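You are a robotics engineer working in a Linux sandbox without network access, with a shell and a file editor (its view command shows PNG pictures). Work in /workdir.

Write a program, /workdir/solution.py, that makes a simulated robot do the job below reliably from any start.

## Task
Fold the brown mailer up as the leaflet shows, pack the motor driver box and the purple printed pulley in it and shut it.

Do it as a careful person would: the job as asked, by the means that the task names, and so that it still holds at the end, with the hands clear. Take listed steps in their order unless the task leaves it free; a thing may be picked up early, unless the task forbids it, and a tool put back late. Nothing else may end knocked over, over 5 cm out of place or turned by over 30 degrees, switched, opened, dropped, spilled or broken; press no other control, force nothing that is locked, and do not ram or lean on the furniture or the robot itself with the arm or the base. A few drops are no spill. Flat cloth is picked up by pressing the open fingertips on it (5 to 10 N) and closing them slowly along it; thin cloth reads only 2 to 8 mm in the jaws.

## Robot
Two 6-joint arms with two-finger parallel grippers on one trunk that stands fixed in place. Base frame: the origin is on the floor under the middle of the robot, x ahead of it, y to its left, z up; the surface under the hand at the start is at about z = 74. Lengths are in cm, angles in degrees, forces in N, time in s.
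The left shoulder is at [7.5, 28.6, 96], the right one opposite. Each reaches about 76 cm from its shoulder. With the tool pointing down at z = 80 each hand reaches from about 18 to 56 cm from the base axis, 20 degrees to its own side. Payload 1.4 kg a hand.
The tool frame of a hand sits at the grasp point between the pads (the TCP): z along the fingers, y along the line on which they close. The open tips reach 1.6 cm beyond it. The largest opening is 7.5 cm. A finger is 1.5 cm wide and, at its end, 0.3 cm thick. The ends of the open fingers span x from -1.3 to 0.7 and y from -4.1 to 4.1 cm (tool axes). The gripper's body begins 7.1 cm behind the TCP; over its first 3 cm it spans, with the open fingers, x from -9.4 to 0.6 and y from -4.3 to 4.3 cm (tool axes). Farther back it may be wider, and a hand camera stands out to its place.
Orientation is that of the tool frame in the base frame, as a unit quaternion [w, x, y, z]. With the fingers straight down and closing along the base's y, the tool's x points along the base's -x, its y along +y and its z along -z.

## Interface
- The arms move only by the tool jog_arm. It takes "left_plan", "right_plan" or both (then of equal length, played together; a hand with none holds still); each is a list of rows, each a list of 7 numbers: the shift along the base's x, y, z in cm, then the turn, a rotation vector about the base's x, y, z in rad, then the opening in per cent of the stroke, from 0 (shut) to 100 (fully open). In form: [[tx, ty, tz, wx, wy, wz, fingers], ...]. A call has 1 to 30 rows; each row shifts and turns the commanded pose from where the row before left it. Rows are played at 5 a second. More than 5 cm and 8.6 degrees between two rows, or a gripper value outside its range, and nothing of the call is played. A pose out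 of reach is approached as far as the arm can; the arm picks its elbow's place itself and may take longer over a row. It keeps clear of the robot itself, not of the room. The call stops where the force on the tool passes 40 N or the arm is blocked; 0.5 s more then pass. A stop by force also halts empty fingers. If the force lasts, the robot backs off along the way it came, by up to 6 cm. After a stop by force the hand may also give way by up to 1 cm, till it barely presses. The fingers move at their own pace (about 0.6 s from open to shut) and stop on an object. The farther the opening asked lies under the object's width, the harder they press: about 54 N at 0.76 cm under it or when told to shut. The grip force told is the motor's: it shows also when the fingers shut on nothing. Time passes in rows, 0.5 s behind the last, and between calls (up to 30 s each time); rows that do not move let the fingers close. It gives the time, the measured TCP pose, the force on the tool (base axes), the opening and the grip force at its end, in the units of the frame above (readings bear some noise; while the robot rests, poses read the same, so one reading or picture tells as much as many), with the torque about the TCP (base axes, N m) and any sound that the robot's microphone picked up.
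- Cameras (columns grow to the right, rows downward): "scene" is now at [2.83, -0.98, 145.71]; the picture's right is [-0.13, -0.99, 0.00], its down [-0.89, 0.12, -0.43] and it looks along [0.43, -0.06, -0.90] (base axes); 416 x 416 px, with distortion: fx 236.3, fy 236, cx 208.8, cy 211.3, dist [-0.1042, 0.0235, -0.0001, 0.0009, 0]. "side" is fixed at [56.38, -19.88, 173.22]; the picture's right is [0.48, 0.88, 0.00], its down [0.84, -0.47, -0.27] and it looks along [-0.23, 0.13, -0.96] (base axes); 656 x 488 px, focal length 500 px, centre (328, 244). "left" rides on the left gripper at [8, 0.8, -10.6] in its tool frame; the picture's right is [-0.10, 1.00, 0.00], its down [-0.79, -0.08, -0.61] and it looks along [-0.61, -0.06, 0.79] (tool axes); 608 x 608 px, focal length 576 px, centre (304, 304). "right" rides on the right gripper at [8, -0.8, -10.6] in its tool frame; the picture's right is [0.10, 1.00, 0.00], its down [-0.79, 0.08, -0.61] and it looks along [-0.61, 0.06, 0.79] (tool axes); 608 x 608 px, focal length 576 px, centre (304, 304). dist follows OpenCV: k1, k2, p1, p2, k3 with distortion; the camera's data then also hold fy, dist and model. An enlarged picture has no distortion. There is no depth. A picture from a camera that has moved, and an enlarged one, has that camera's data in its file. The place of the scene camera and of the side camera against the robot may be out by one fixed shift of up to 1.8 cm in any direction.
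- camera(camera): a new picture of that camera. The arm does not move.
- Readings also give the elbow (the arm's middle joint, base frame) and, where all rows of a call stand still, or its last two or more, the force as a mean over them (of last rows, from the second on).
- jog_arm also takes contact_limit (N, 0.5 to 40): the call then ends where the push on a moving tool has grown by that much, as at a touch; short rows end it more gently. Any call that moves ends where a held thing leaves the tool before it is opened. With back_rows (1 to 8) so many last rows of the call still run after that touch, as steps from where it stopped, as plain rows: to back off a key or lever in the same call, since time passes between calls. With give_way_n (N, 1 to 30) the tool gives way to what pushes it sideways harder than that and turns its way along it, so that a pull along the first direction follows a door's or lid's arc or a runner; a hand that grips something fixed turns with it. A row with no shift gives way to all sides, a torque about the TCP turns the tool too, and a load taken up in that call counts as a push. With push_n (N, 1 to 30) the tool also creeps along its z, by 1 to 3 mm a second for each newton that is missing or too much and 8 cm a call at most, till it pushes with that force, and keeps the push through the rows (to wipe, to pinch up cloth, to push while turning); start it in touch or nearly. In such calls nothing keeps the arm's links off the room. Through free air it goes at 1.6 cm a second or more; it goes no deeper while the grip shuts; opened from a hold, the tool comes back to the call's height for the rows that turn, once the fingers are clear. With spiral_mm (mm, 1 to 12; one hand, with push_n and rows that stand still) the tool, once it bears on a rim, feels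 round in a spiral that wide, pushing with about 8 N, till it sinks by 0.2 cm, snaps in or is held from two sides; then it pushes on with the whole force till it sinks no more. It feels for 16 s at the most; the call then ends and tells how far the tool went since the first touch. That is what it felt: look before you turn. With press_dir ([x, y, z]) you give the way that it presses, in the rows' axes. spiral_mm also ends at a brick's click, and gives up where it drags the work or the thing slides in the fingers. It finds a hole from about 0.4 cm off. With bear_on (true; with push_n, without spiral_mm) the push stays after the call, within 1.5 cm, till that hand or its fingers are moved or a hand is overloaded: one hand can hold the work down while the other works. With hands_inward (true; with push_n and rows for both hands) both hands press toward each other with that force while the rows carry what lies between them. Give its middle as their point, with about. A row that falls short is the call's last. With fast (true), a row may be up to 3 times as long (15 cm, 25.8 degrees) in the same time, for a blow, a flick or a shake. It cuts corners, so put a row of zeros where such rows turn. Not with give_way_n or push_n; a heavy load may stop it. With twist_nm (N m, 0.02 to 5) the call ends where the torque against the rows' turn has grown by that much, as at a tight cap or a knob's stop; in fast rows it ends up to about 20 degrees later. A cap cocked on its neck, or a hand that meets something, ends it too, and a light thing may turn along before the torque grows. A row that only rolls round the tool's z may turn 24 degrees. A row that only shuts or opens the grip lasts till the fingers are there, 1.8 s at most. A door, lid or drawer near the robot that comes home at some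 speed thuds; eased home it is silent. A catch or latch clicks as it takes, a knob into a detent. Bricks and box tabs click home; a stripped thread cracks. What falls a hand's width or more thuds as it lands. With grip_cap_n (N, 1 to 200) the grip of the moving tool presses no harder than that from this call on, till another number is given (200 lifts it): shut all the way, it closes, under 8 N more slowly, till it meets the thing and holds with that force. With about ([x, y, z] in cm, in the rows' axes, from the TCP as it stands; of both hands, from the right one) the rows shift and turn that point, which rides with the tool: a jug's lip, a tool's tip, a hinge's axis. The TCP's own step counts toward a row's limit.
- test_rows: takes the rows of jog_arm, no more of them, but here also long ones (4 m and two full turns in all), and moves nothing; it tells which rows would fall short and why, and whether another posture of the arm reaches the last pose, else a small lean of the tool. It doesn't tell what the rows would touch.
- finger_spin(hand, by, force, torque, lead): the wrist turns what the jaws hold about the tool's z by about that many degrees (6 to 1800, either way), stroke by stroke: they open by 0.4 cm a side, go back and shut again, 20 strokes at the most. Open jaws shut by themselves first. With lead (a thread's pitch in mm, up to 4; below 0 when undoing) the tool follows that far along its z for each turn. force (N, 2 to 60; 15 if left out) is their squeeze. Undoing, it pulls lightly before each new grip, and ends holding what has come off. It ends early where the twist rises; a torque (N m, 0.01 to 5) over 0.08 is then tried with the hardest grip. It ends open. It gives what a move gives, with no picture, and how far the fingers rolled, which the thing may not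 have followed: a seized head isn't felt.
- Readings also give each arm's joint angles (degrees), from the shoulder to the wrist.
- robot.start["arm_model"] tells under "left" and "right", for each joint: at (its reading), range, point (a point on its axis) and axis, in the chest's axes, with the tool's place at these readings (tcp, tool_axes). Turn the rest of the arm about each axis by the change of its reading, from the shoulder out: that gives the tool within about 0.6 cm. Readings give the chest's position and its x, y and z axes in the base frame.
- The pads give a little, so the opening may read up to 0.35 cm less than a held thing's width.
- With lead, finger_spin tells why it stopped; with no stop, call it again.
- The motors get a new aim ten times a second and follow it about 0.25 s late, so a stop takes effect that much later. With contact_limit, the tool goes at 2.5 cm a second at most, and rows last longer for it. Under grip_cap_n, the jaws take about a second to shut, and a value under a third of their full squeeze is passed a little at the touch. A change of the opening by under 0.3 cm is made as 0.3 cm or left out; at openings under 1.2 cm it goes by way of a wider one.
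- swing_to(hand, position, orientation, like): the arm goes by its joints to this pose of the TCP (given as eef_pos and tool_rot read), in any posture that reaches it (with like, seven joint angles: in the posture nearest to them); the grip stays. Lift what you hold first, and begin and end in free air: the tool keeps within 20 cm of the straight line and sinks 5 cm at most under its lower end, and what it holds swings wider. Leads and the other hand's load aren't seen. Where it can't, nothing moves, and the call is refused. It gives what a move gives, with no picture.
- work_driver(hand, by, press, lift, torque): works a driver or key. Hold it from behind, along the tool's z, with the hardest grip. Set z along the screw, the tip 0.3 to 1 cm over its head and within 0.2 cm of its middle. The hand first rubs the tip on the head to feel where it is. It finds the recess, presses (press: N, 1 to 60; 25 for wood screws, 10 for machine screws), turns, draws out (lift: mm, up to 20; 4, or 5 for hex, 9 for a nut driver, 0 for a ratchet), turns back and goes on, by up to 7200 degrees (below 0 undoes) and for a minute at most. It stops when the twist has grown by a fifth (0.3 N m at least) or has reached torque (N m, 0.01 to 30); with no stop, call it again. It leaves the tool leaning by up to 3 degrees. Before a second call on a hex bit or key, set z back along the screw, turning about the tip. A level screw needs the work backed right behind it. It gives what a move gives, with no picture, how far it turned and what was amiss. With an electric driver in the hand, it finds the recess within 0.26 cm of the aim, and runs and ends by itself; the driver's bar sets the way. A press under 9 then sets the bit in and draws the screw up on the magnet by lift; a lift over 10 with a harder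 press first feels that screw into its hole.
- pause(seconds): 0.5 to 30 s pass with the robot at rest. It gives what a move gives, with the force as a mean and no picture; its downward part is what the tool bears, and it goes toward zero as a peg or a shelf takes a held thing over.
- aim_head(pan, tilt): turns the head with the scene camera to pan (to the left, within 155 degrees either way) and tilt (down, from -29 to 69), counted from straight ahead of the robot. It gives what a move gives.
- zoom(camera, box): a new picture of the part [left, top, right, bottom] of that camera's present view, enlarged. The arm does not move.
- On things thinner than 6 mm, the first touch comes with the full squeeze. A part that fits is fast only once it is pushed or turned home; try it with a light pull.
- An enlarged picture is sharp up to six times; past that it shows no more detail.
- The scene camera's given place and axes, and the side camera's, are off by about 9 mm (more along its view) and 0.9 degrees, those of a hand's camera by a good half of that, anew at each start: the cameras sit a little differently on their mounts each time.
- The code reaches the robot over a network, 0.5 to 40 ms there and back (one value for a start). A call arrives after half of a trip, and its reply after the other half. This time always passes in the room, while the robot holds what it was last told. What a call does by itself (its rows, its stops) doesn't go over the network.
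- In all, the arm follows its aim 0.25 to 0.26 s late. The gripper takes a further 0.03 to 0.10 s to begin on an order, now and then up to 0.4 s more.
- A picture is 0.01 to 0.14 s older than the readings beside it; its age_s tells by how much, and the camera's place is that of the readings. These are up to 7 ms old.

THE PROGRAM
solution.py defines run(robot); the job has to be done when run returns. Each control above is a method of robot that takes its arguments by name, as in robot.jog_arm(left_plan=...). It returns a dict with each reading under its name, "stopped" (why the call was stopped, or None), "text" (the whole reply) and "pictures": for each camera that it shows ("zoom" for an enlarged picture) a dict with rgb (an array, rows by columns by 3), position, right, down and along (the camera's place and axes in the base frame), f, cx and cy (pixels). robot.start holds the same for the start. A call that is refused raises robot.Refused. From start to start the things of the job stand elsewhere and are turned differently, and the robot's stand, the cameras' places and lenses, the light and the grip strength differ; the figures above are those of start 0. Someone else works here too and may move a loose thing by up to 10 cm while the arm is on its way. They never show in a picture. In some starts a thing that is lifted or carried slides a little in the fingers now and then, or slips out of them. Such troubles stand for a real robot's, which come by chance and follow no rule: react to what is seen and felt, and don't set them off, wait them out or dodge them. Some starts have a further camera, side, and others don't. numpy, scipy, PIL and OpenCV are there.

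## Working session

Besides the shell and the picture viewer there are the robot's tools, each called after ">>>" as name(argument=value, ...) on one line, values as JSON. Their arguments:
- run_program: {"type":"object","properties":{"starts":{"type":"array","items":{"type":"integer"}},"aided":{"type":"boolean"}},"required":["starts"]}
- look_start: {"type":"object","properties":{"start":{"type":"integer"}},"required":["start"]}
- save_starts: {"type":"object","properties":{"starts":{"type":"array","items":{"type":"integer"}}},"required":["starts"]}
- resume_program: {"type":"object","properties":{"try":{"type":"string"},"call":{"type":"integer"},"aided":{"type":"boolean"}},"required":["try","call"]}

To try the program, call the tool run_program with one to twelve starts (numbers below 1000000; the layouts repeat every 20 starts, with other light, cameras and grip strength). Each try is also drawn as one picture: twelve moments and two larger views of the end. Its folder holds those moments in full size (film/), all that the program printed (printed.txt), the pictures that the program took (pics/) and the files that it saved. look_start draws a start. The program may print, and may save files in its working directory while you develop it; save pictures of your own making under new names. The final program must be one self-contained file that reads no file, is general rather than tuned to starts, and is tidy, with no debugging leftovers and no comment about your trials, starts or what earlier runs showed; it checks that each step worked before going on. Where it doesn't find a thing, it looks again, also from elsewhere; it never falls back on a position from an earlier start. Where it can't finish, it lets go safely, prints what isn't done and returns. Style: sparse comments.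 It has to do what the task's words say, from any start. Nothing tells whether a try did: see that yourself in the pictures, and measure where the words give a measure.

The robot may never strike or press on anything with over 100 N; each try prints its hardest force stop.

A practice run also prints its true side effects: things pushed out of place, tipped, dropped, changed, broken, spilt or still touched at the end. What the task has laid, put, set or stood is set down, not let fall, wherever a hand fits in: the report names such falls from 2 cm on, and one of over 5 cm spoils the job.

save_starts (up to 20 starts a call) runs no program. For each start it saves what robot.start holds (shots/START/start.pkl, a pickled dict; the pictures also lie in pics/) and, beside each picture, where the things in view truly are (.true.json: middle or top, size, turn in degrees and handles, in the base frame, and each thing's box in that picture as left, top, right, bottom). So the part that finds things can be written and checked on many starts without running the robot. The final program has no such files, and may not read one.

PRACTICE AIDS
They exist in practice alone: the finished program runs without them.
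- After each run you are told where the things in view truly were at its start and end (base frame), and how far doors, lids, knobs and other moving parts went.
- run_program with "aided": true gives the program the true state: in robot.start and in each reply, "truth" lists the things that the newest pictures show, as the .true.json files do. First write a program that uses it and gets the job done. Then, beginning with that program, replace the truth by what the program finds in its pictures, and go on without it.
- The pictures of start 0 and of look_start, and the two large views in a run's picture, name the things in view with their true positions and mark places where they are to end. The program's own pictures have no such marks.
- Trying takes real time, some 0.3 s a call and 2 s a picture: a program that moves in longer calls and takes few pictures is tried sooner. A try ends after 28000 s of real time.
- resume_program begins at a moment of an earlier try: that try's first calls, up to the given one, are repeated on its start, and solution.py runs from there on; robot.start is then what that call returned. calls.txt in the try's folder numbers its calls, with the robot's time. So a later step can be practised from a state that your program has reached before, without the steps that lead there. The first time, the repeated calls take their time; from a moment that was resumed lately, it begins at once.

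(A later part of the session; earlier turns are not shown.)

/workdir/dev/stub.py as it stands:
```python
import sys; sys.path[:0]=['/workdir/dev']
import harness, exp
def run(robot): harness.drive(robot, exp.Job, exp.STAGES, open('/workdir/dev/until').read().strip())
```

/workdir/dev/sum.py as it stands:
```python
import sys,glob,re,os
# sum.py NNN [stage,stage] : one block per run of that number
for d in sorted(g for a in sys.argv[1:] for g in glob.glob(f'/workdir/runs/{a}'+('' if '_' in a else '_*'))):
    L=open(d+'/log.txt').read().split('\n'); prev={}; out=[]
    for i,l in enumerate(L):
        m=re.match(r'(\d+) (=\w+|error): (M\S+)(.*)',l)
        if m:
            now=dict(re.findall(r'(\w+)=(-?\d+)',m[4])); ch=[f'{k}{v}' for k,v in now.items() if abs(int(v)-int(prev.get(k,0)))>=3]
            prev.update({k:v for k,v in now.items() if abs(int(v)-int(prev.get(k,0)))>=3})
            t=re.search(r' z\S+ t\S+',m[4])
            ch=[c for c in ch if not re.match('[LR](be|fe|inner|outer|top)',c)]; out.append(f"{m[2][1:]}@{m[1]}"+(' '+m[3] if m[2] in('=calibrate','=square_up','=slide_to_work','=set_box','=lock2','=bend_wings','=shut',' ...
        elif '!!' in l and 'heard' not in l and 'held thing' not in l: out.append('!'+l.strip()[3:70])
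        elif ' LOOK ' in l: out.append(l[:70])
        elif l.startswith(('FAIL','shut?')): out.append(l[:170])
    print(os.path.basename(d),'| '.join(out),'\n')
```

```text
truly, at the start (base frame, cm): brown mailer middle [32.0, 5.8, 74.1], turned -90.0 degrees; motor driver box middle [43.2, 34.7, 74.9], turned -47.0 degrees; brown mailer inside top [32.4, 5.8, 74.3], turned -90.0 degrees; purple printed pulley middle [44.1, -18.9, 74.8], turned 173.0 degrees; brown mailer right front ear middle [23.7, -5.5, 74.1], turned to -0.0 degrees (shut 90.0, open 0.0); brown mailer right outer wall middle [31.9, -6.5, 74.1], turned to -0.0 degrees (shut 90.0, open 0.0); brown mailer right wall top middle [31.9, -9.8, 74.1], turned to 0.0 degrees (shut 90.0, open 0.0); brown mailer right inner wall middle [31.9, -13.0, 74.1], turned to 0.0 degrees (shut 90.0, open 0.0); brown mailer front wall middle [23.7, 5.9, 74.1], turned to 0.0 degrees (shut 90.0, open 0.0); brown mailer right back ear middle [40.1, -5.6, 74.1], turned to 0.0 degrees (shut 90.0, open 0.0); brown mailer back wall middle [40.4, 5.7, 74.1], turned to -0.0 degrees (shut 90.0, open 0.0); brown mailer right lid wing middle [48.5, -4.7, 74.1], turned to 0.0 degrees (shut 90.0, open 0.0); brown mailer left front ear middle [23.9, 17.2, 74.1], turned to -0.0 degrees (shut 90.0, open 0.0); brown mailer lid middle [48.6, 5.7, 74.1], turned to -0.0 degrees (shut 90.0, open 0.0); brown mailer left outer wall middle [32.1, 18.1, 74.1], turned to -0.0 degrees (shut 90.0, open 0.0); brown mailer left back ear middle [40.3, 17.1, 74.1], turned to 0.0 degrees (shut 90.0, open 0.0)
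truly, at the end (base frame, cm): brown mailer middle [34.7, 5.5, 74.1], turned -74.0 degrees; motor driver box middle [43.2, 34.7, 74.9], turned -47.0 degrees; brown mailer inside top [35.0, 5.6, 74.3], turned -74.0 degrees; purple printed pulley middle [44.1, -18.9, 74.8], turned 173.0 degrees; brown mailer left inner wall middle [29.5, 23.2, 76.7], turned to 0.9 degrees (shut 90.0, open 0.0); brown mailer left wall top middle [30.4, 20.3, 75.8], turned to 0.7 degrees (shut 90.0, open 0.0); brown mailer left lid wing middle [38.3, 17.4, 85.3], turned to 1.6 degrees (shut 90.0, open 0.0); brown mailer left outer wall middle [31.3, 17.2, 74.9], turned to 14.9 degrees (shut 90.0, open 0.0); brown mailer left front ear middle [26.6, 13.5, 77.7], turned to 66.1 degrees (shut 90.0, open 0.0); teal t-shirt middle [56.9, -37.0, 77.5], its own corners (two of the hem, then the upper outer ends) [[48.8, -36.6, 74.2], [56.4, -34.7, 74.1], [58.5, -46.9, 74.1], [50.8, -29.7, 74.3]], the middle of its top edge [66.1, -42.3, 74.2], 17% lying open; brown mailer left back ear middle [35.3, 16.0, 77.2], turned to 68.8 degrees (shut 90.0, open 0.0); brown mailer right inner wall middle [39.9, -12.5, 74.2], turned to 0.2 degrees (shut 90.0, open 0.0); brown mailer right front ear middle [31.0, -7.4, 76.4], turned to 1.2 degrees (shut 90.0, open 0.0); brown mailer right wall top middle [39.0, -9.4, 74.2], turned to 1.0 degrees (shut 90.0, open 0.0); napkin middle [54.6, 58.8, 76.2], its own corners [[44.9, 60.8, 75.0], [49.1, 50.5, 74.1], [51.6, 51.9, 74.1], [65.3, 68.3, 74.1]], 23% lying open; brown mailer tuck flap middle [42.2, 7.7, 93.0], turned to 0.1 degrees (shut 90.0, open 0.0)
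truly, parts that move: brown mailer right front ear turns from 90 (shut) to 0 (open) degrees: -0 at the start, -0 to 2.3 on the way, 1.2 at the end; brown mailer right outer wall turns from 90 (shut) to 0 (open) degrees: -0 at the start, -0 to 2.9 on the way, 0.1 at the end; brown mailer right wall top turns from 90 (shut) to 0 (open) degrees: 0 at the start, -0.2 to 7.7 on the way, 1 at the end; brown mailer right inner wall turns from 90 (shut) to 0 (open) degrees: 0 at the start, 0 to 3.1 on the way, 0.2 at the end; brown mailer front wall turns from 90 (shut) to 0 (open) degrees: 0 at the start, 0 to 88.7 on the way, 51.1 at the end; brown mailer right back ear turns from 90 (shut) to 0 (open) degrees: 0 at the start, -43.7 to 0.1 on the way, -16.3 at the end; brown mailer back wall turns from 90 (shut) to 0 (open) degrees: -0 at the start, -0 to 153.8 on the way, 82.3 at the end; brown mailer right lid wing turns from 90 (shut) to 0 (open) degrees: 0 at the start, 0 to 0.1 on the way, 0.1 at the end
Stopped: an arm was stopped: out of reach. Not done: fold and lock the first side wall; fold and lock the second side wall; pack the motor driver box; pack the purple printed pulley; shut the mailer.

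start 209: the program ran to its end; ended at 530 s after 381 calls; force stops 0; side effects: none; picture: runs/097_start209/film.png
truly, at the start (base frame, cm): brown mailer middle [37.4, -7.9, 74.1], turned -98.0 degrees; motor driver box middle [46.6, 25.0, 74.9], turned 36.0 degrees; brown mailer inside top [37.8, -8.0, 74.3], turned -98.0 degrees; purple printed pulley middle [48.5, -33.8, 74.8], turned 150.0 degrees; napkin middle [59.6, 43.8, 76.2], its own corners [[49.9, 45.8, 75.0], [54.1, 35.5, 74.1], [56.6, 36.9, 74.1], [70.3, 53.3, 74.1]], 23% lying open; brown mailer right inner wall middle [34.9, -26.6, 74.1], turned to 0.0 degrees (shut 90.0, open 0.0); teal t-shirt middle [61.9, -52.0, 77.5], its own corners (two of the hem, then the upper outer ends) [[53.8, -51.6, 74.2], [61.4, -49.7, 74.1], [63.5, -61.9, 74.1], [55.8, -44.7, 74.3]], the middle of its top edge [71.1, -57.3, 74.2], 17% lying open; brown mailer right wall top middle [35.3, -23.4, 74.1], turned to 0.0 degrees (shut 90.0, open 0.0); brown mailer right outer wall middle [35.8, -20.1, 74.1], turned to -0.0 degrees (shut 90.0, open 0.0); brown mailer left inner wall middle [40.0, 10.7, 74.1], turned to 0.0 degrees (shut 90.0, open 0.0); brown mailer right front ear middle [27.7, -18.1, 74.1], turned to -0.0 degrees (shut 90.0, open 0.0); brown mailer right back ear middle [44.0, -20.3, 74.1], turned to 0.0 degrees (shut 90.0, open 0.0)
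truly, at the end (base frame, cm): brown mailer middle [33.9, 1.1, 74.1], turned -88.0 degrees; motor driver box middle [35.0, 4.6, 75.2], turned 2.0 degrees; brown mailer inside top [34.3, 1.1, 74.3], turned -88.0 degrees; purple printed pulley middle [34.8, -2.4, 75.1], turned 148.0 degrees; brown mailer left wall top middle [33.7, 10.1, 80.1], turned to 80.4 degrees (shut 90.0, open 0.0); brown mailer right wall top middle [34.2, -8.0, 80.1], turned to 79.2 degrees (shut 90.0, open 0.0); brown mailer left front ear middle [30.6, 10.0, 77.0], turned to 89.5 degrees (shut 90.0, open 0.0); brown mailer left outer wall middle [33.6, 10.4, 77.1], turned to 89.6 degrees (shut 90.0, open 0.0); brown mailer right front ear middle [31.1, -8.0, 77.0], turned to 89.5 degrees (shut 90.0, open 0.0); brown mailer left inner wall middle [33.7, 9.7, 77.3], turned to 98.8 degrees (shut 90.0, open 0.0); brown mailer right outer wall middle [34.2, -8.3, 77.1], turned to 89.6 degrees (shut 90.0, open 0.0); brown mailer left lid wing middle [33.8, 9.3, 77.7], turned to 89.0 degrees (shut 90.0, open 0.0); brown mailer left back ear middle [36.6, 10.2, 76.9], turned to 89.5 degrees (shut 90.0, open 0.0); brown mailer right inner wall middle [34.2, -7.6, 77.3], turned to 100.0 degrees (shut 90.0, open 0.0); brown mailer right lid wing middle [34.3, -7.2, 77.7], turned to 89.0 degrees (shut 90.0, open 0.0); brown mailer right back ear middle [37.2, -7.9, 76.9], turned to 89.5 degrees (shut 90.0, open 0.0)
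truly, parts that move: brown mailer right inner wall turns from 90 (shut) to 0 (open) degrees: 0 at the start, 0 to 111.7 on the way, 100 at the end; brown mailer right wall top turns from 90 (shut) to 0 (open) degrees: 0 at the start, 0 to 99.2 on the way, 79.2 at the end; brown mailer right outer wall turns from 90 (shut) to 0 (open) degrees: -0 at the start, -0.4 to 90.4 on the way, 89.6 at the end; brown mailer left inner wall turns from 90 (shut) to 0 (open) degrees: 0 at the start, 0 to 110.4 on the way, 98.8 at the end; brown mailer right front ear turns from 90 (shut) to 0 (open) degrees: -0 at the start, -0 to 159.2 on the way, 89.5 at the end; brown mailer right back ear turns from 90 (shut) to 0 (open) degrees: 0 at the start, -46.7 to 158.8 on the way, 89.5 at the end; brown mailer right lid wing turns from 90 (shut) to 0 (open) degrees: 0 at the start, -17.9 to 163.9 on the way, 89 at the end; brown mailer front wall turns from 90 (shut) to 0 (open) degrees: 0 at the start, 0 to 89.6 on the way, 89.3 at the end
The mailer is folded, packed and shut.
```

```bash
cd /workdir; cat src/sides.py; cat dev/exp.py | head -120
```

```text
from fold import *

BOX_X = 36.5


class Sides(Folding):
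    def steady(self, roll=0.0, force=6):
        """Sets the box on the table, or lifts its far side, with the hand that holds it."""
        side, place = self.holder, self.stand
        pose = carried(self.grip, Pose(place.origin, place.R, 0.0))
        pivot, turn = place.point(0, side * SIDE_V), rot(place.R[:, 0], -side * roll)
        self.go(side, pushing(side, Pose(pivot + turn @ (pose.p - pivot), turn @ pose.R, 0.0), -force * Z), turn=4)

    def settle(self):
        self.steady(force=1)
        self.steady()
        self.card = Card(*self.stand.origin[:2], 0, self.card.angles)
        self.look()

    def set_box(self):
        side = self.holder = -self.lead
        wall = Card(0, 0, 0, {"front": 89})
        pose = wall.pose("front", side, (-7.0, self.tip(side)[1], 0), FRONT_GRIP)
        self.grip, self.stand = shifted(pose, -TABLE * Z), Place(BOX_X, self.lane, 0)
        self.settle()

    def behind_ear(self, side, wall, angle, angles, shift=(0, 0, 0)):
        ear, u = (wall + " ear", side), WALL_U + 1.7
        frame = self.card.bent((ear, angle)).frame(ear)
        at = self.card.place.local(frame.p + frame.R @ vec(-u if wall == "front" else u, side * (EAR_V + 3.8), -0.5))
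        return self.at(side, at * vec(1, side, 1) + shift, angles)

    def sweep_ear(self, side, wall, angles, way):
        def pose(angle, shift=(0, 0, 0)):
            return self.behind_ear(side, wall, angle, angles, shift)

        self.travel(side, pose(way[0], (0, 6, 3)), 7)
        self.go(side, pose(way[0]), step=2.5)
        self.go(side, *map(pose, way[1:-1]), step=2)
        self.go(side, pose(way[-1]), step=1.0, rest=1)
        self.go(side, *(pose(angle) for angle in (120, 85) if angle < way[-1]), pose(70, (0, 3, 4)), step=2.5)

    def fold_ears(self, side):
        ears = ("back ear", side), ("front ear", side)
        for _ in range(3):
            back, front = (self.card.angles[ear] for ear in ears)
            if back < 25:
                self.sweep_ear(side, "back", (0, 58, 8), (-55, -10, 30, 65, 95))
            if back < 68:
                self.sweep_ear(side, "back", (-90, -28, 31), (25, 70, 105, 135, 170))
            if front < 68:
                self.sweep_ear(side, "front", (-90, 0, 35), (-25, 10, 45, 80, 110, 135, 166))
            self.go(side, self.at(side, (-1, 24, 9), (0, 45, 15)), step=4, turn=7.5)
            if min(self.look(*((ear, 82) for ear in ears))) >= 68:
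                return
        raise Failed(f"the {NAME[side]} ears would not stay folded")

    def beside(self, side, v, z, tilt, pitch, gap=0.0, force=None):
        """Across a side wall; v and z place the inner finger's tip."""
        return self.at(side, (-0.5, v, z), (0, tilt, pitch), gap, (0, -gap / 2, 1.6), force)

    def astride(self, side, z, tilt, gap, down=0):
        """Across a side wall, the outer finger against its top."""
        return self.beside(side, 9.47 - gap * cos(tilt) - (6 - z) * sin(tilt), z, tilt, 26, gap, (0, 0, -down))

    def behind_side(self, side, angle):
        """The fingertip under the side wall's far end when that stands at this angle."""
        tilt, pitch = (np.interp(angle, (20, 40, 52, 65, 78, 90), way) for way in ((55, 50, 45, 38, 30, 20), (5, 10, 16, 22, 26, 26)))
        return self.beside(side, SIDE_V + 10.8 * cos(angle) + 0.5 * sin(angle), 0.14 + 10.8 * sin(angle) - 0.5 * cos(angle), tilt, pitch)

    def push_side_up(self, side, *angles):
        self.go(side, *(self.behind_side(side, angle) for angle in (*angles, 52, 65)))
        self.go(side, self.behind_side(side, 78), self.behind_side(side, 90), step=1.2)
        self.card = self.card.bent((("top", side), 7), (("inner", side), 6))
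        return self.look((("outer", side), 80))[0] > 55

    def raise_side(self, side):
        """The holding hand tips the box, so that the other's fingertip gets under the flat side wall."""
        for roll in (12, 14, 16):
            self.go(side, self.beside(side, 23.5, 2.5, 52, 5), step=3)
            self.steady(roll, 0)
            self.go(side, self.beside(side, 23, 0.5, 52, 5), self.beside(side, 19.8, 0.5, 52, 5))
            self.steady()
            if self.push_side_up(side, *((20, 40) if self.look((("outer", side), 5))[0] < 20 else ())):
                self.card = self.card.bent((("back ear", side), 89), (("front ear", side), 89))
                return
            self.card = self.card.bent((("top", side), 0), (("inner", side), 0))
            self.go(side, self.beside(side, 23.5, 11, 40, 15), step=3)
        raise Failed(f"the {NAME[side]} side wall could not be raised")

    def nudge_back(self, side, u):
        """A fingertip behind the lid sets the back wall upright, or its ear would bar the side wall's roll."""
        def pose(u, v):
            return self.at(side, (u, v, 13), (0, 52, 2))

        back, lid = self.card.angles["back"], self.card.angles["lid"]
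        behind = WALL_U + HEIGHT * cos(back) + 7.3 * cos(back + lid) / sin(back + lid) + 2.6
        self.go(side, pose(0, 21), pose(behind, 19), pose(behind, 6), step=3)
        self.go(side, pose(u, 6), step=1, rest=1)
        self.go(side, pose(behind, 6), pose(behind, 19), pose(0, 23), step=3)
        self.card = self.card.bent(("back", 89))

    def right_back(self, side):
        """Lets the side wall sink while the back wall is set upright, and raises it again."""
        for u in (5.4, 5.2, 5.0):
            self.go(side, *(self.behind_side(side, angle) for angle in (65, 40, 30)), self.beside(side, 22, 9, 52, 5), step=2)
            self.nudge_back(side, u)
            self.go(side, self.beside(side, 22.5, 5, 55, 5), self.behind_side(side, 25), step=3)
            if self.push_side_up(side, 40) and self.card.angles["back"] > 84:
                return

    def roll_side(self, side, again):
        """The inner finger rolls the inner wall over and down while the outer finger backs the outer wall."""
        def over(angle, gap):
            return self.beside(side, SIDE_V - 5 * sin(angle) + 0.2 * cos(angle), 6 + 5 * cos(angle) + 0.2 * sin(angle), 20, 26, gap)

        def down(angle, tilt):
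            v, z = 8.67 - 4.3 * cos(angle) - 0.14 * sin(angle), 6 - 4.3 * sin(angle)
            return self.beside(side, v, z, tilt, 26, (9.5 - v) / cos(tilt) + (6 - z) * max(0, -sin(tilt)))

        def under(v, z, tilt):
            return self.beside(side, v - OPEN * cos(tilt), z + OPEN * sin(tilt), tilt, 26, OPEN)

        if again:
            self.go(side, under(18, 9, 45), under(17, 2.5, 45), step=3, turn=7.5)
            self.go(side, under(13, 2.8, 45), under(11.3, 3.5, 45), under(9.9, 4.2, 35), over(85, 5.8), step=0.8)
        else:
            self.go(side, over(10, 1), over(35, 5.8), over(60, 5.8), over(85, 5.8), step=0.8)
        self.go(side, down(10, 15), down(30, 5), down(50, -5), step=0.8)
        self.go(side, shifted(down(62, -12), -0.8 * Z), step=0.8, rest=1)
        z = self.tip(side)[2] - 0.2
        self.go(side, self.astride(side, z, -12, 3.0), step=0.8)
        self.go(side, self.astride(side, z + 0.3, -12, 1.25), step=1.0, rest=4)
        self.go(side, self.astride(side, z, -4, 1.25, 5), step=1.0, turn=1.2, rest=1)

    def knead_side(self, side, clicks):
        """Rubs the inner wall down in a light grip, so that its tabs find their slots."""
        for squeeze, down in ((11, 15), (17, 23)):
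            if self.arms.clicks < clicks + 2:
                self.go(side, self.astride(side, 2.4, -1, 1.8), rest=1)
                self.go(side, self.astride(side, 2.4, -3, 1.2)._replace(gap=0.0), rest=6, grip_cap_n=squeeze)
                self.go(side, self.astride(side, 2.2, -3, 1.2, down)._replace(gap=0.0), step=0.4, rest=1)
                self.go(side, self.astride(side, self.tip(side)[2], -3, 1.2)._replace(gap=0.0))
        self.go(side, self.beside(side, 7, 1.5, 0, 26, 4), rest=1, grip_cap_n=200)
        self.go(side, self.beside(side, 7, 9, 0, 26, 4), step=3)

    def seat_side(self, side, forces, clicks):
        """Presses on the wall's top till both tabs have clicked into their slots."""
        def pose(z, force=0):
            return self.at(side, (-0.8, 8.8, z), (-90, 0, 12), 3.0, force=(0, 0, -force))

        self.go(side, pose(9), step=3, turn=7.5)
        self.go(side, pose(6.3), step=1.5)
        for force in forces:
            self.go(side, pose(6.1, force), step=1.0, rest=1)
            if self.arms.clicks >= clicks + 2:
                break
        self.go(side, pose(6.3), pose(9))

    def lock_side(self, side):
        clicks = self.arms.clicks
        for attempt in range(8):
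            if attempt and self.card.angles["back"] < 85:
                self.nudge_back(side, 5)
            self.roll_side(side, attempt > 0)
            self.knead_side(side, clicks)
            if self.arms.clicks < clicks + 2:
                self.seat_side(side, (10, 18, 26), clicks)
            locked = self.arms.clicks > clicks
            angles = (90, 80, 99) if locked else (52, 54, 63)
            self.card = self.card.bent(*zip((("outer", side), ("top", side), ("inner", side)), angles))
            self.look()
            if locked:
                return
        raise Failed(f"the {NAME[side]} side wall's tabs did not lock")

    def change_hands(self):
        """The free hand takes the box by its finished side wall, and the other lets go of the front wall."""
        side, other = -self.holder, self.holder
        self.go(side, self.beside(side, 7, 9, 0, 48, 4), step=3, turn=7.5)
        self.go(side, self.beside(side, 7, 3.2, 0, 48, 4), step=2)
        self.go(side, self.beside(side, 9, 3.2, 0, 48), rest=5, grip_cap_n=30)
        if not 0.4 < self.arms.read(side).gap < 1.6:
            raise Failed("the finished side wall could not be gripped")
        self.holder, self.stand = side, Place(BOX_X + 1.3, self.lane, 0)
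        self.grip = relative(self.arms.aim[side], Pose(self.card.place.origin, self.card.place.R, 0.0))
        here = self.arms.read(other)
        self.go(other, here._replace(gap=0.0))
        self.go(other, here._replace(gap=2.5), rest=2)
        self.go(other, shifted(here._replace(gap=2.5), 9 * Z), step=3)
        self.go(other, self.at(other, (-2, 22, 10), (-45, 20, 20)), step=4, turn=7.5)
        self.settle()
from tools import *
import pack, lid, main
class Everything:
    def __contains__(s,n): return True
class Job(Dev,main.Mailing):
    LOUD=Everything(); PICS=()
    def ears1(s): s.fold_ears(s.lead)
    def nudge1(s): s.right_back(s.lead)
    def raise1(s): s.raise_side(s.lead)
    def lock1(s): s.lock_side(s.lead)
    def ears2(s):
        s.fold_ears(-s.lead)
    def raise2(s): s.raise_side(-s.lead)
    def lock2(s): s.lock_side(-s.lead)
    def pack1(s): s.let_go_of_box(); s.pack(pack.DRIVER)
    def pack2(s): s.pack(pack.PULLEY)
STAGES=['calibrate','choose_lane','square_up','take_wing','slide_to_work','raise_back','raise_front','set_box','ears1','raise1','nudge1','lock1','change_hands','ears2','raise2','lock2','pack1','pack2','bend_wings','shut']
```

```bash
cd /workdir; cp dev/stub.py solution.py; cat dev/until; for s in 200 206 208; do echo == $s; tail -22 runs/097_start$s/calls.txt | cut -c1-220; done
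```

```text
none
== 200
365 587.9 s jog_arm
366 588.8 s jog_arm
367 590.1 s jog_arm
368 591.2 s jog_arm
369 592.4 s jog_arm
370 594.3 s jog_arm
371 594.3 s zoom
372 598.4 s jog_arm
373 602.0 s jog_arm
374 603.7 s jog_arm
375 605.3 s jog_arm
376 607.3 s jog_arm
377 608.8 s jog_arm
378 611.0 s jog_arm
379 612.1 s jog_arm
380 614.0 s jog_arm
381 617.5 s jog_arm
382 619.1 s jog_arm
383 620.4 s jog_arm
384 624.3 s jog_arm
385 625.7 s jog_arm
386 628.0 s jog_arm
== 206
168 245.4 s jog_arm
169 247.2 s jog_arm
170 247.2 s zoom
171 249.9 s jog_arm
172 251.6 s jog_arm
173 252.8 s jog_arm
174 253.6 s jog_arm
175 255.2 s jog_arm
176 257.4 s jog_arm
177 258.6 s jog_arm
178 260.2 s jog_arm
179 262.2 s jog_arm
180 265.8 s jog_arm
181 267.1 s jog_arm
182 268.7 s jog_arm
183 270.6 s jog_arm
184 275.2 s jog_arm
185 276.1 s jog_arm
186 277.6 s jog_arm
187 280.4 s jog_arm
188 281.9 s jog_arm
189 285.9 s jog_arm
== 208
190 278.0 s jog_arm
191 279.8 s jog_arm
192 281.5 s jog_arm
193 281.6 s zoom
194 284.2 s jog_arm
195 285.9 s jog_arm
196 287.1 s jog_arm
197 288.3 s jog_arm
198 289.9 s jog_arm
199 292.0 s jog_arm
200 293.6 s jog_arm
201 295.6 s jog_arm
202 299.1 s jog_arm
203 300.4 s jog_arm
204 301.4 s jog_arm
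205 303.3 s jog_arm
206 307.5 s jog_arm
207 309.0 s jog_arm
208 309.8 s jog_arm
209 312.7 s jog_arm
210 314.1 s jog_arm
211 318.0 s jog_arm
```

>>> run_program(starts=[200,206,208], aided=true)

```text
start 200: the program ran to its end; ended at 858 s after 515 calls; force stops 0; side effects: post box front is still touched; post box flap is still touched; post box right dust is still touched; picture: runs/098_start200/film.png
truly, at the start (base frame, cm): brown mailer middle [30.0, -4.5, 74.1], turned -104.0 degrees; motor driver box middle [47.5, 23.6, 74.9], turned 25.0 degrees; brown mailer inside top [30.4, -4.6, 74.3], turned -104.0 degrees; purple printed pulley middle [46.8, -41.5, 74.8], turned -176.0 degrees; napkin middle [54.6, 38.8, 76.2], its own corners [[44.9, 40.8, 75.0], [49.1, 30.5, 74.1], [51.6, 31.9, 74.1], [65.3, 48.3, 74.1]], 23% lying open; teal t-shirt middle [56.9, -57.0, 77.5], its own corners (two of the hem, then the upper outer ends) [[48.8, -56.6, 74.2], [56.4, -54.7, 74.1], [58.5, -66.9, 74.1], [50.8, -49.7, 74.3]], the middle of its top edge [66.1, -62.3, 74.2], 17% lying open; brown mailer left inner wall middle [34.6, 13.8, 74.1], turned to 0.0 degrees (shut 90.0, open 0.0); brown mailer right inner wall middle [25.4, -22.7, 74.1], turned to 0.0 degrees (shut 90.0, open 0.0); brown mailer left wall top middle [33.8, 10.6, 74.1], turned to 0.0 degrees (shut 90.0, open 0.0); brown mailer right wall top middle [26.2, -19.6, 74.1], turned to 0.0 degrees (shut 90.0, open 0.0); brown mailer right back ear middle [35.2, -17.5, 74.1], turned to 0.0 degrees (shut 90.0, open 0.0)
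truly, at the end (base frame, cm): brown mailer middle [38.2, -5.3, 74.2], turned -89.0 degrees; motor driver box middle [47.5, 23.6, 74.9], turned 25.0 degrees; brown mailer inside top [38.6, -5.3, 74.3], turned -89.0 degrees; purple printed pulley middle [46.8, -41.5, 74.8], turned -176.0 degrees; brown mailer left front ear middle [32.4, 6.0, 77.0], turned to 1.4 degrees (shut 90.0, open 0.0); brown mailer right lid wing middle [41.9, -13.3, 80.6], turned to -92.0 degrees (shut 90.0, open 0.0); brown mailer front wall middle [32.6, -5.4, 77.1], turned to 86.8 degrees (shut 90.0, open 0.0); brown mailer right back ear middle [43.9, -15.2, 77.7], turned to 63.5 degrees (shut 90.0, open 0.0); brown mailer right inner wall middle [38.6, -20.2, 78.9], turned to 54.2 degrees (shut 90.0, open 0.0); brown mailer left outer wall middle [37.8, 7.0, 74.2], turned to 0.5 degrees (shut 90.0, open 0.0); brown mailer tuck flap middle [35.6, -5.3, 80.3], turned to -68.1 degrees (shut 90.0, open 0.0); brown mailer right front ear middle [35.2, -14.7, 77.1], turned to 80.7 degrees (shut 90.0, open 0.0); brown mailer left lid wing middle [41.6, 5.2, 78.4], turned to 0.2 degrees (shut 90.0, open 0.0); brown mailer right outer wall middle [38.5, -17.5, 74.9], turned to 13.3 degrees (shut 90.0, open 0.0); brown mailer left wall top middle [37.8, 10.3, 74.2], turned to 1.2 degrees (shut 90.0, open 0.0); brown mailer right wall top middle [38.6, -20.6, 75.8], turned to 34.3 degrees (shut 90.0, open 0.0)
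truly, parts that move: brown mailer left inner wall turns from 90 (shut) to 0 (open) degrees: 0 at the start, 0 to 2.6 on the way, 0.1 at the end; brown mailer right inner wall turns from 90 (shut) to 0 (open) degrees: 0 at the start, 0 to 118.6 on the way, 54.2 at the end; brown mailer left wall top turns from 90 (shut) to 0 (open) degrees: 0 at the start, -0.2 to 3.3 on the way, 1.2 at the end; brown mailer right wall top turns from 90 (shut) to 0 (open) degrees: 0 at the start, 0 to 85.1 on the way, 34.3 at the end; brown mailer right back ear turns from 90 (shut) to 0 (open) degrees: 0 at the start, -22.2 to 160.2 on the way, 63.5 at the end; brown mailer right outer wall turns from 90 (shut) to 0 (open) degrees: -0 at the start, -0.2 to 92.6 on the way, 13.3 at the end; brown mailer right lid wing turns from 90 (shut) to 0 (open) degrees: 0 at the start, -130.8 to 45.7 on the way, -92 at the end; brown mailer right front ear turns from 90 (shut) to 0 (open) degrees: -0 at the start, -0 to 158.3 on the way, 80.7 at the end

start 206: the program ran to its end; ended at 577 s after 403 calls; force stops 0; side effects: none; picture: runs/098_start206/film.png
truly, at the start (base frame, cm): brown mailer middle [28.8, 10.2, 74.1], turned -84.0 degrees; motor driver box middle [44.8, 31.9, 74.9], turned -161.0 degrees; brown mailer inside top [29.2, 10.3, 74.3], turned -84.0 degrees; purple printed pulley middle [45.0, -22.1, 74.8], turned 141.0 degrees; brown mailer right wall top middle [30.5, -5.3, 74.1], turned to 0.0 degrees (shut 90.0, open 0.0); brown mailer right outer wall middle [30.1, -2.0, 74.1], turned to -0.0 degrees (shut 90.0, open 0.0); brown mailer right inner wall middle [30.9, -8.5, 74.1], turned to 0.0 degrees (shut 90.0, open 0.0); brown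 mailer right front ear middle [21.9, -2.0, 74.1], turned to -0.0 degrees (shut 90.0, open 0.0); brown mailer right back ear middle [38.2, -0.2, 74.1], turned to 0.0 degrees (shut 90.0, open 0.0); brown mailer front wall middle [20.5, 9.3, 74.1], turned to 0.0 degrees (shut 90.0, open 0.0); brown mailer back wall middle [37.1, 11.1, 74.1], turned to -0.0 degrees (shut 90.0, open 0.0); brown mailer right lid wing middle [46.4, 1.8, 74.1], turned to 0.0 degrees (shut 90.0, open 0.0); brown mailer lid middle [45.2, 12.1, 74.1], turned to -0.0 degrees (shut 90.0, open 0.0); brown mailer left front ear middle [19.3, 20.6, 74.1], turned to -0.0 degrees (shut 90.0, open 0.0); napkin middle [54.6, 53.8, 76.2], its own corners [[44.9, 55.8, 75.0], [49.1, 45.5, 74.1], [51.6, 47.0, 74.1], [65.3, 63.4, 74.1]], 23% lying open; brown mailer left outer wall middle [27.4, 22.4, 74.1], turned to -0.0 degrees (shut 90.0, open 0.0)
truly, at the end (base frame, cm): brown mailer middle [33.2, 0.7, 74.1], turned -87.0 degrees; motor driver box middle [34.2, 4.8, 75.2], turned -179.0 degrees; brown mailer inside top [33.6, 0.7, 74.3], turned -87.0 degrees; purple printed pulley middle [34.2, -2.6, 75.1], turned 128.0 degrees; brown mailer left wall top middle [32.8, 9.7, 80.1], turned to 78.9 degrees (shut 90.0, open 0.0); teal t-shirt middle [56.9, -42.0, 77.5], its own corners (two of the hem, then the upper outer ends) [[48.8, -41.5, 74.2], [56.4, -39.7, 74.1], [58.5, -51.8, 74.1], [50.8, -34.7, 74.3]], the middle of its top edge [66.1, -47.3, 74.2], 17% lying open; brown mailer right wall top middle [33.6, -8.3, 80.1], turned to 79.8 degrees (shut 90.0, open 0.0); brown mailer left front ear middle [29.7, 9.6, 77.0], turned to 89.5 degrees (shut 90.0, open 0.0); brown mailer right front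 ear middle [30.5, -8.4, 77.0], turned to 89.5 degrees (shut 90.0, open 0.0); brown mailer left outer wall middle [32.8, 10.1, 77.1], turned to 89.6 degrees (shut 90.0, open 0.0); brown mailer right outer wall middle [33.6, -8.6, 77.1], turned to 89.6 degrees (shut 90.0, open 0.0); brown mailer left inner wall middle [32.8, 9.4, 77.3], turned to 100.3 degrees (shut 90.0, open 0.0); brown mailer left lid wing middle [32.9, 9.0, 77.7], turned to 89.0 degrees (shut 90.0, open 0.0); brown mailer right inner wall middle [33.6, -7.9, 77.3], turned to 99.4 degrees (shut 90.0, open 0.0); brown mailer right lid wing middle [33.6, -7.5, 77.7], turned to 89.0 degrees (shut 90.0, open 0.0); brown mailer left back ear middle [35.8, 9.9, 76.9], turned to 89.5 degrees (shut 90.0, open 0.0)
truly, parts that move: brown mailer right wall top turns from 90 (shut) to 0 (open) degrees: 0 at the start, -0.2 to 99.5 on the way, 79.8 at the end; brown mailer right outer wall turns from 90 (shut) to 0 (open) degrees: -0 at the start, -0 to 90.4 on the way, 89.6 at the end; brown mailer right inner wall turns from 90 (shut) to 0 (open) degrees: 0 at the start, 0 to 111.4 on the way, 99.4 at the end; brown mailer right front ear turns from 90 (shut) to 0 (open) degrees: -0 at the start, -0 to 161.2 on the way, 89.5 at the end; brown mailer right back ear turns from 90 (shut) to 0 (open) degrees: 0 at the start, -52.3 to 158 on the way, 89.5 at the end; brown mailer front wall turns from 90 (shut) to 0 (open) degrees: 0 at the start, 0 to 89.9 on the way, 89.2 at the end; brown mailer back wall turns from 90 (shut) to 0 (open) degrees: -0 at the start, -0 to 156.5 on the way, 91 at the end; brown mailer right lid wing turns from 90 (shut) to 0 (open) degrees: 0 at the start, -0.6 to 165.9 on the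 way, 89 at the end

start 208: the program ran to its end; ended at 325 s after 220 calls; force stops 0; side effects: post box front is still touched; post box left side is still touched; post box left inner is still touched; picture: runs/098_start208/film.png
truly, at the start (base frame, cm): brown mailer middle [32.0, 5.8, 74.1], turned -90.0 degrees; motor driver box middle [43.2, 34.7, 74.9], turned -47.0 degrees; brown mailer inside top [32.4, 5.8, 74.3], turned -90.0 degrees; purple printed pulley middle [44.1, -18.9, 74.8], turned 173.0 degrees; brown mailer right front ear middle [23.7, -5.5, 74.1], turned to -0.0 degrees (shut 90.0, open 0.0); brown mailer right outer wall middle [31.9, -6.5, 74.1], turned to -0.0 degrees (shut 90.0, open 0.0); brown mailer right wall top middle [31.9, -9.8, 74.1], turned to 0.0 degrees (shut 90.0, open 0.0); brown mailer right inner wall middle [31.9, -13.0, 74.1], turned to 0.0 degrees (shut 90.0, open 0.0); brown mailer front wall middle [23.7, 5.9, 74.1], turned to 0.0 degrees (shut 90.0, open 0.0); brown mailer right back ear middle [40.1, -5.6, 74.1], turned to 0.0 degrees (shut 90.0, open 0.0); brown mailer back wall middle [40.4, 5.7, 74.1], turned to -0.0 degrees (shut 90.0, open 0.0); brown mailer right lid wing middle [48.5, -4.7, 74.1], turned to 0.0 degrees (shut 90.0, open 0.0); brown mailer left front ear middle [23.9, 17.2, 74.1], turned to -0.0 degrees (shut 90.0, open 0.0); brown mailer lid middle [48.6, 5.7, 74.1], turned to -0.0 degrees (shut 90.0, open 0.0); brown mailer left outer wall middle [32.1, 18.1, 74.1], turned to -0.0 degrees (shut 90.0, open 0.0); brown mailer left back ear middle [40.3, 17.1, 74.1], turned to 0.0 degrees (shut 90.0, open 0.0)
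truly, at the end (base frame, cm): brown mailer middle [36.0, 7.9, 74.1], turned -88.0 degrees; motor driver box middle [43.2, 34.7, 74.9], turned -47.0 degrees; brown mailer inside top [36.4, 7.9, 74.3], turned -88.0 degrees; purple printed pulley middle [44.1, -18.9, 74.8], turned 173.0 degrees; brown mailer left inner wall middle [35.6, 16.6, 77.5], turned to 119.5 degrees (shut 90.0, open 0.0); brown mailer left outer wall middle [35.6, 17.2, 77.1], turned to 90.4 degrees (shut 90.0, open 0.0); brown mailer left wall top middle [35.6, 16.8, 80.2], turned to 60.1 degrees (shut 90.0, open 0.0); brown mailer left front ear middle [32.5, 16.7, 77.1], turned to 90.0 degrees (shut 90.0, open 0.0); brown mailer right front ear middle [31.0, -3.7, 77.0], turned to 1.3 degrees (shut 90.0, open 0.0); brown mailer left back ear middle [39.1, 17.0, 77.3], turned to 90.0 degrees (shut 90.0, open 0.0); brown mailer front wall middle [30.5, 7.6, 77.1], turned to 87.7 degrees (shut 90.0, open 0.0); brown mailer right outer wall middle [36.5, -4.4, 74.2], turned to 0.6 degrees (shut 90.0, open 0.0); brown mailer right wall top middle [36.6, -7.7, 74.2], turned to 1.2 degrees (shut 90.0, open 0.0); brown mailer left lid wing middle [42.4, 18.5, 85.2], turned to -0.2 degrees (shut 90.0, open 0.0); brown mailer back wall middle [41.8, 8.1, 77.1], turned to 81.0 degrees (shut 90.0, open 0.0); brown mailer right back ear middle [43.0, -3.1, 76.8], turned to -16.2 degrees (shut 90.0, open 0.0)
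truly, parts that move: brown mailer right front ear turns from 90 (shut) to 0 (open) degrees: -0 at the start, -0 to 2.4 on the way, 1.3 at the end; brown mailer right outer wall turns from 90 (shut) to 0 (open) degrees: -0 at the start, -0 to 2.9 on the way, 0.6 at the end; brown mailer right wall top turns from 90 (shut) to 0 (open) degrees: 0 at the start, -0.1 to 6.6 on the way, 1.2 at the end; brown mailer right inner wall turns from 90 (shut) to 0 (open) degrees: 0 at the start, 0 to 3.4 on the way, 0.1 at the end; brown mailer front wall turns from 90 (shut) to 0 (open) degrees: 0 at the start, 0 to 88.7 on the way, 87.7 at the end; brown mailer right back ear turns from 90 (shut) to 0 (open) degrees: 0 at the start, -42.7 to 0.1 on the way, -16.2 at the end; brown mailer back wall turns from 90 (shut) to 0 (open) degrees: -0 at the start, -0 to 153.4 on the way, 81 at the end; brown mailer right lid wing turns from 90 (shut) to 0 (open) degrees: 0 at the start, 0 to 0.1 on the way, 0.1 at the end
```

```bash
cd /workdir/dev; python3 sum.py 098 | cut -c1-260; cat tools.py | head -90
```

```text
098_start200 calibrate@49 M30.0,-4.5,-14| choose_lane@56| square_up@69 M29.3,-7.1,-5| take_wing@227 lid3 Rwing46| slide_to_work@237 M34.7,-6.2,-4 back22 lid14 Rwing22| raise_back@257 back85| raise_front@278 back75 front87 Rwing-3| set_box@282 M37.5,-7.3,0| ear

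098_start206 calibrate@49 M28.8,10.2,6| choose_lane@56| square_up@69 M28.3,5.8,2| take_wing@93 Lwing48| slide_to_work@103 M33.5,3.3,4 back29 Lwing24| raise_back@123 back91| raise_front@141 back85 front88| set_box@145 M35.9,4.3,1| ears1@163 back79| raise1@172| 

098_start208 calibrate@59 M32.0,5.8,0| choose_lane@66| square_up@79 M29.2,7.0,2| take_wing@100 Lwing47 lid3| slide_to_work@110 M34.4,5.7,5 back29 Lwing36| raise_back@130 back88| raise_front@150 front88 Lwing-3| set_box@154 M35.9,7.6,3 back85| ears1@172 back75|

from harness import *
from job import *
import job, geo
def true_angles():
    out={}
    for n,t in SPY[0].T.items():
        if 'now' not in t: continue
        w=n.split(); side={'left':LEFT,'right':RIGHT}.get(w[0]); r=' '.join(w[1:] if side else w)
        r={'front wall':'front','back wall':'back','tuck flap':'tuck','lid wing':'wing','outer wall':'outer','wall top':'top','inner wall':'inner'}.get(r,r)
        k=(r,side) if side else r
        if k in PANELS: out[k]=t['now']
    return out
def f1(v,n=1): return ','.join(f'{x:.{n}f}' for x in v)
class Dev:
    """mixin: logs each move, truth-based look"""
    loud=True
    def true_card(s):
        a,b=s.link; t=true_place(); o=b.point(*a.local(t.origin)); A=true_angles(); tilt=SPY[0].T['brown mailer']['tilt']
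        if tilt>14 and A.get('front',0)<70: A['base']=tilt; A['back']=A.get('back',0)-tilt; o=o-rot(Z,t.yaw)[:,0]*WALL_U*(1-cos(tilt))
        return Card(o[0],o[1],t.yaw-a.yaw+b.yaw,A)
    def picture(s,point,half):
        s.view=super().picture(point,half); s.half=half; return s.view
    def look(s,*a):
        f=sys._getframe(1)
        while f.f_code.co_name in('stayed','approach'): f=f.f_back
        tag=f.f_code.co_name; prior=s.card.bent(*a); s.quality=0
        try: return super().look(*a)
        finally:
            c=s.true_card(); v=s.view; os.makedirs('v',exist_ok=True); d=np.linalg.norm(c.place.origin-s.card.place.origin)
            pickle.dump((v.rgb.astype(np.uint8),v.f,v.centre,v.eye,v.axes,c,{k:tuple(s.arms.read(k)) for k in NAME},prior,s.card,a),open(f'v/{SPY[0].n:03d}_{tag}.pkl','wb'))
            off=[f'{geo.pname(k)}{s.card.angles[k]:.0f}/{x:.0f}' for k,x in c.angles.items() if abs(x-s.card.angles[k])>(6 if k in('back','lid','base','tuck') else 12)]
            odd=d>0.6 or s.quality<0.7 or s.half!=26
            log(f"{SPY[0].n} {'LOOK' if odd else 'look'} {tag} d{d:.1f} y{s.card.place.yaw-c.place.yaw:.0f} q{s.quality:.2f}",*(['wide'] if s.half!=26 else []),*off)
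    def find(s,kind):
        p=super().find(kind); t=SPY[0].T[kind.name]; a,b=s.link; o=b.point(*a.local(vec(*t['centre'])))
        log(f"{SPY[0].n} find {kind.name[:5]} {f1(p.origin[:2])} off{f1((p.origin-o)[:2])} y{(p.yaw-t['yaw']+a.yaw-b.yaw+90)%180-90:.0f}"); return p
    def report(s,name,sides):
        a=s.arms; c=s.true_card(); R=s.card.place.R.T; out=[]
        for k in sides:
            r=a.read(k); p=r.p+r.R@(vec(0.6,-k*r.gap/2,1.6) if name[:4] in('fold','ente') else vec(*TIP)); F=R@vec(*a.now[NAME[k]+'_force'])
            if name[:4] in('fold','ente'): T=c.frame('tuck'); out.append('r%.1f,%.1f'%tuple((T.R.T@(p-T.p)-(TUCK_U,0,0))[::2]))
            out.append(f"| {NAME[k][0]} {f1(c.place.local(p))} e{f1(R@a.lag(k))} r{f1(R@np.degrees(turn_between(a.aim[k].R,r.R)),0)} F{f1(F,0)} w{r.gap:.1f} {geo.contacts(k,r,c)}")
        truth(name,' '.join(out))
        with open('rec.pkl','ab') as f: pickle.dump((SPY[0].n,name,c,{k:tuple(a.read(k)) for k in NAME}),f)
    def both(s,goals,*a,**k):
        f=sys._getframe(1)
        if f.f_code.co_name=='go': f=f.f_back
        try: super().both(goals,*a,**k)
        finally:
            name=f.f_code.co_name
            if name in s.LOUD: s.report(f'{name[:6]}{f.f_lineno}',goals)
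            if f'{name}{f.f_lineno}' in s.PICS or name in s.PICS: s.pic(name[:6])
    LOUD=(); PICS=()
    def pic(s,name,u=3,v=0,half=22,cams=('scene',)):
        t=true_place(); snap(name,t.point(u,v,3),half,cams)
```

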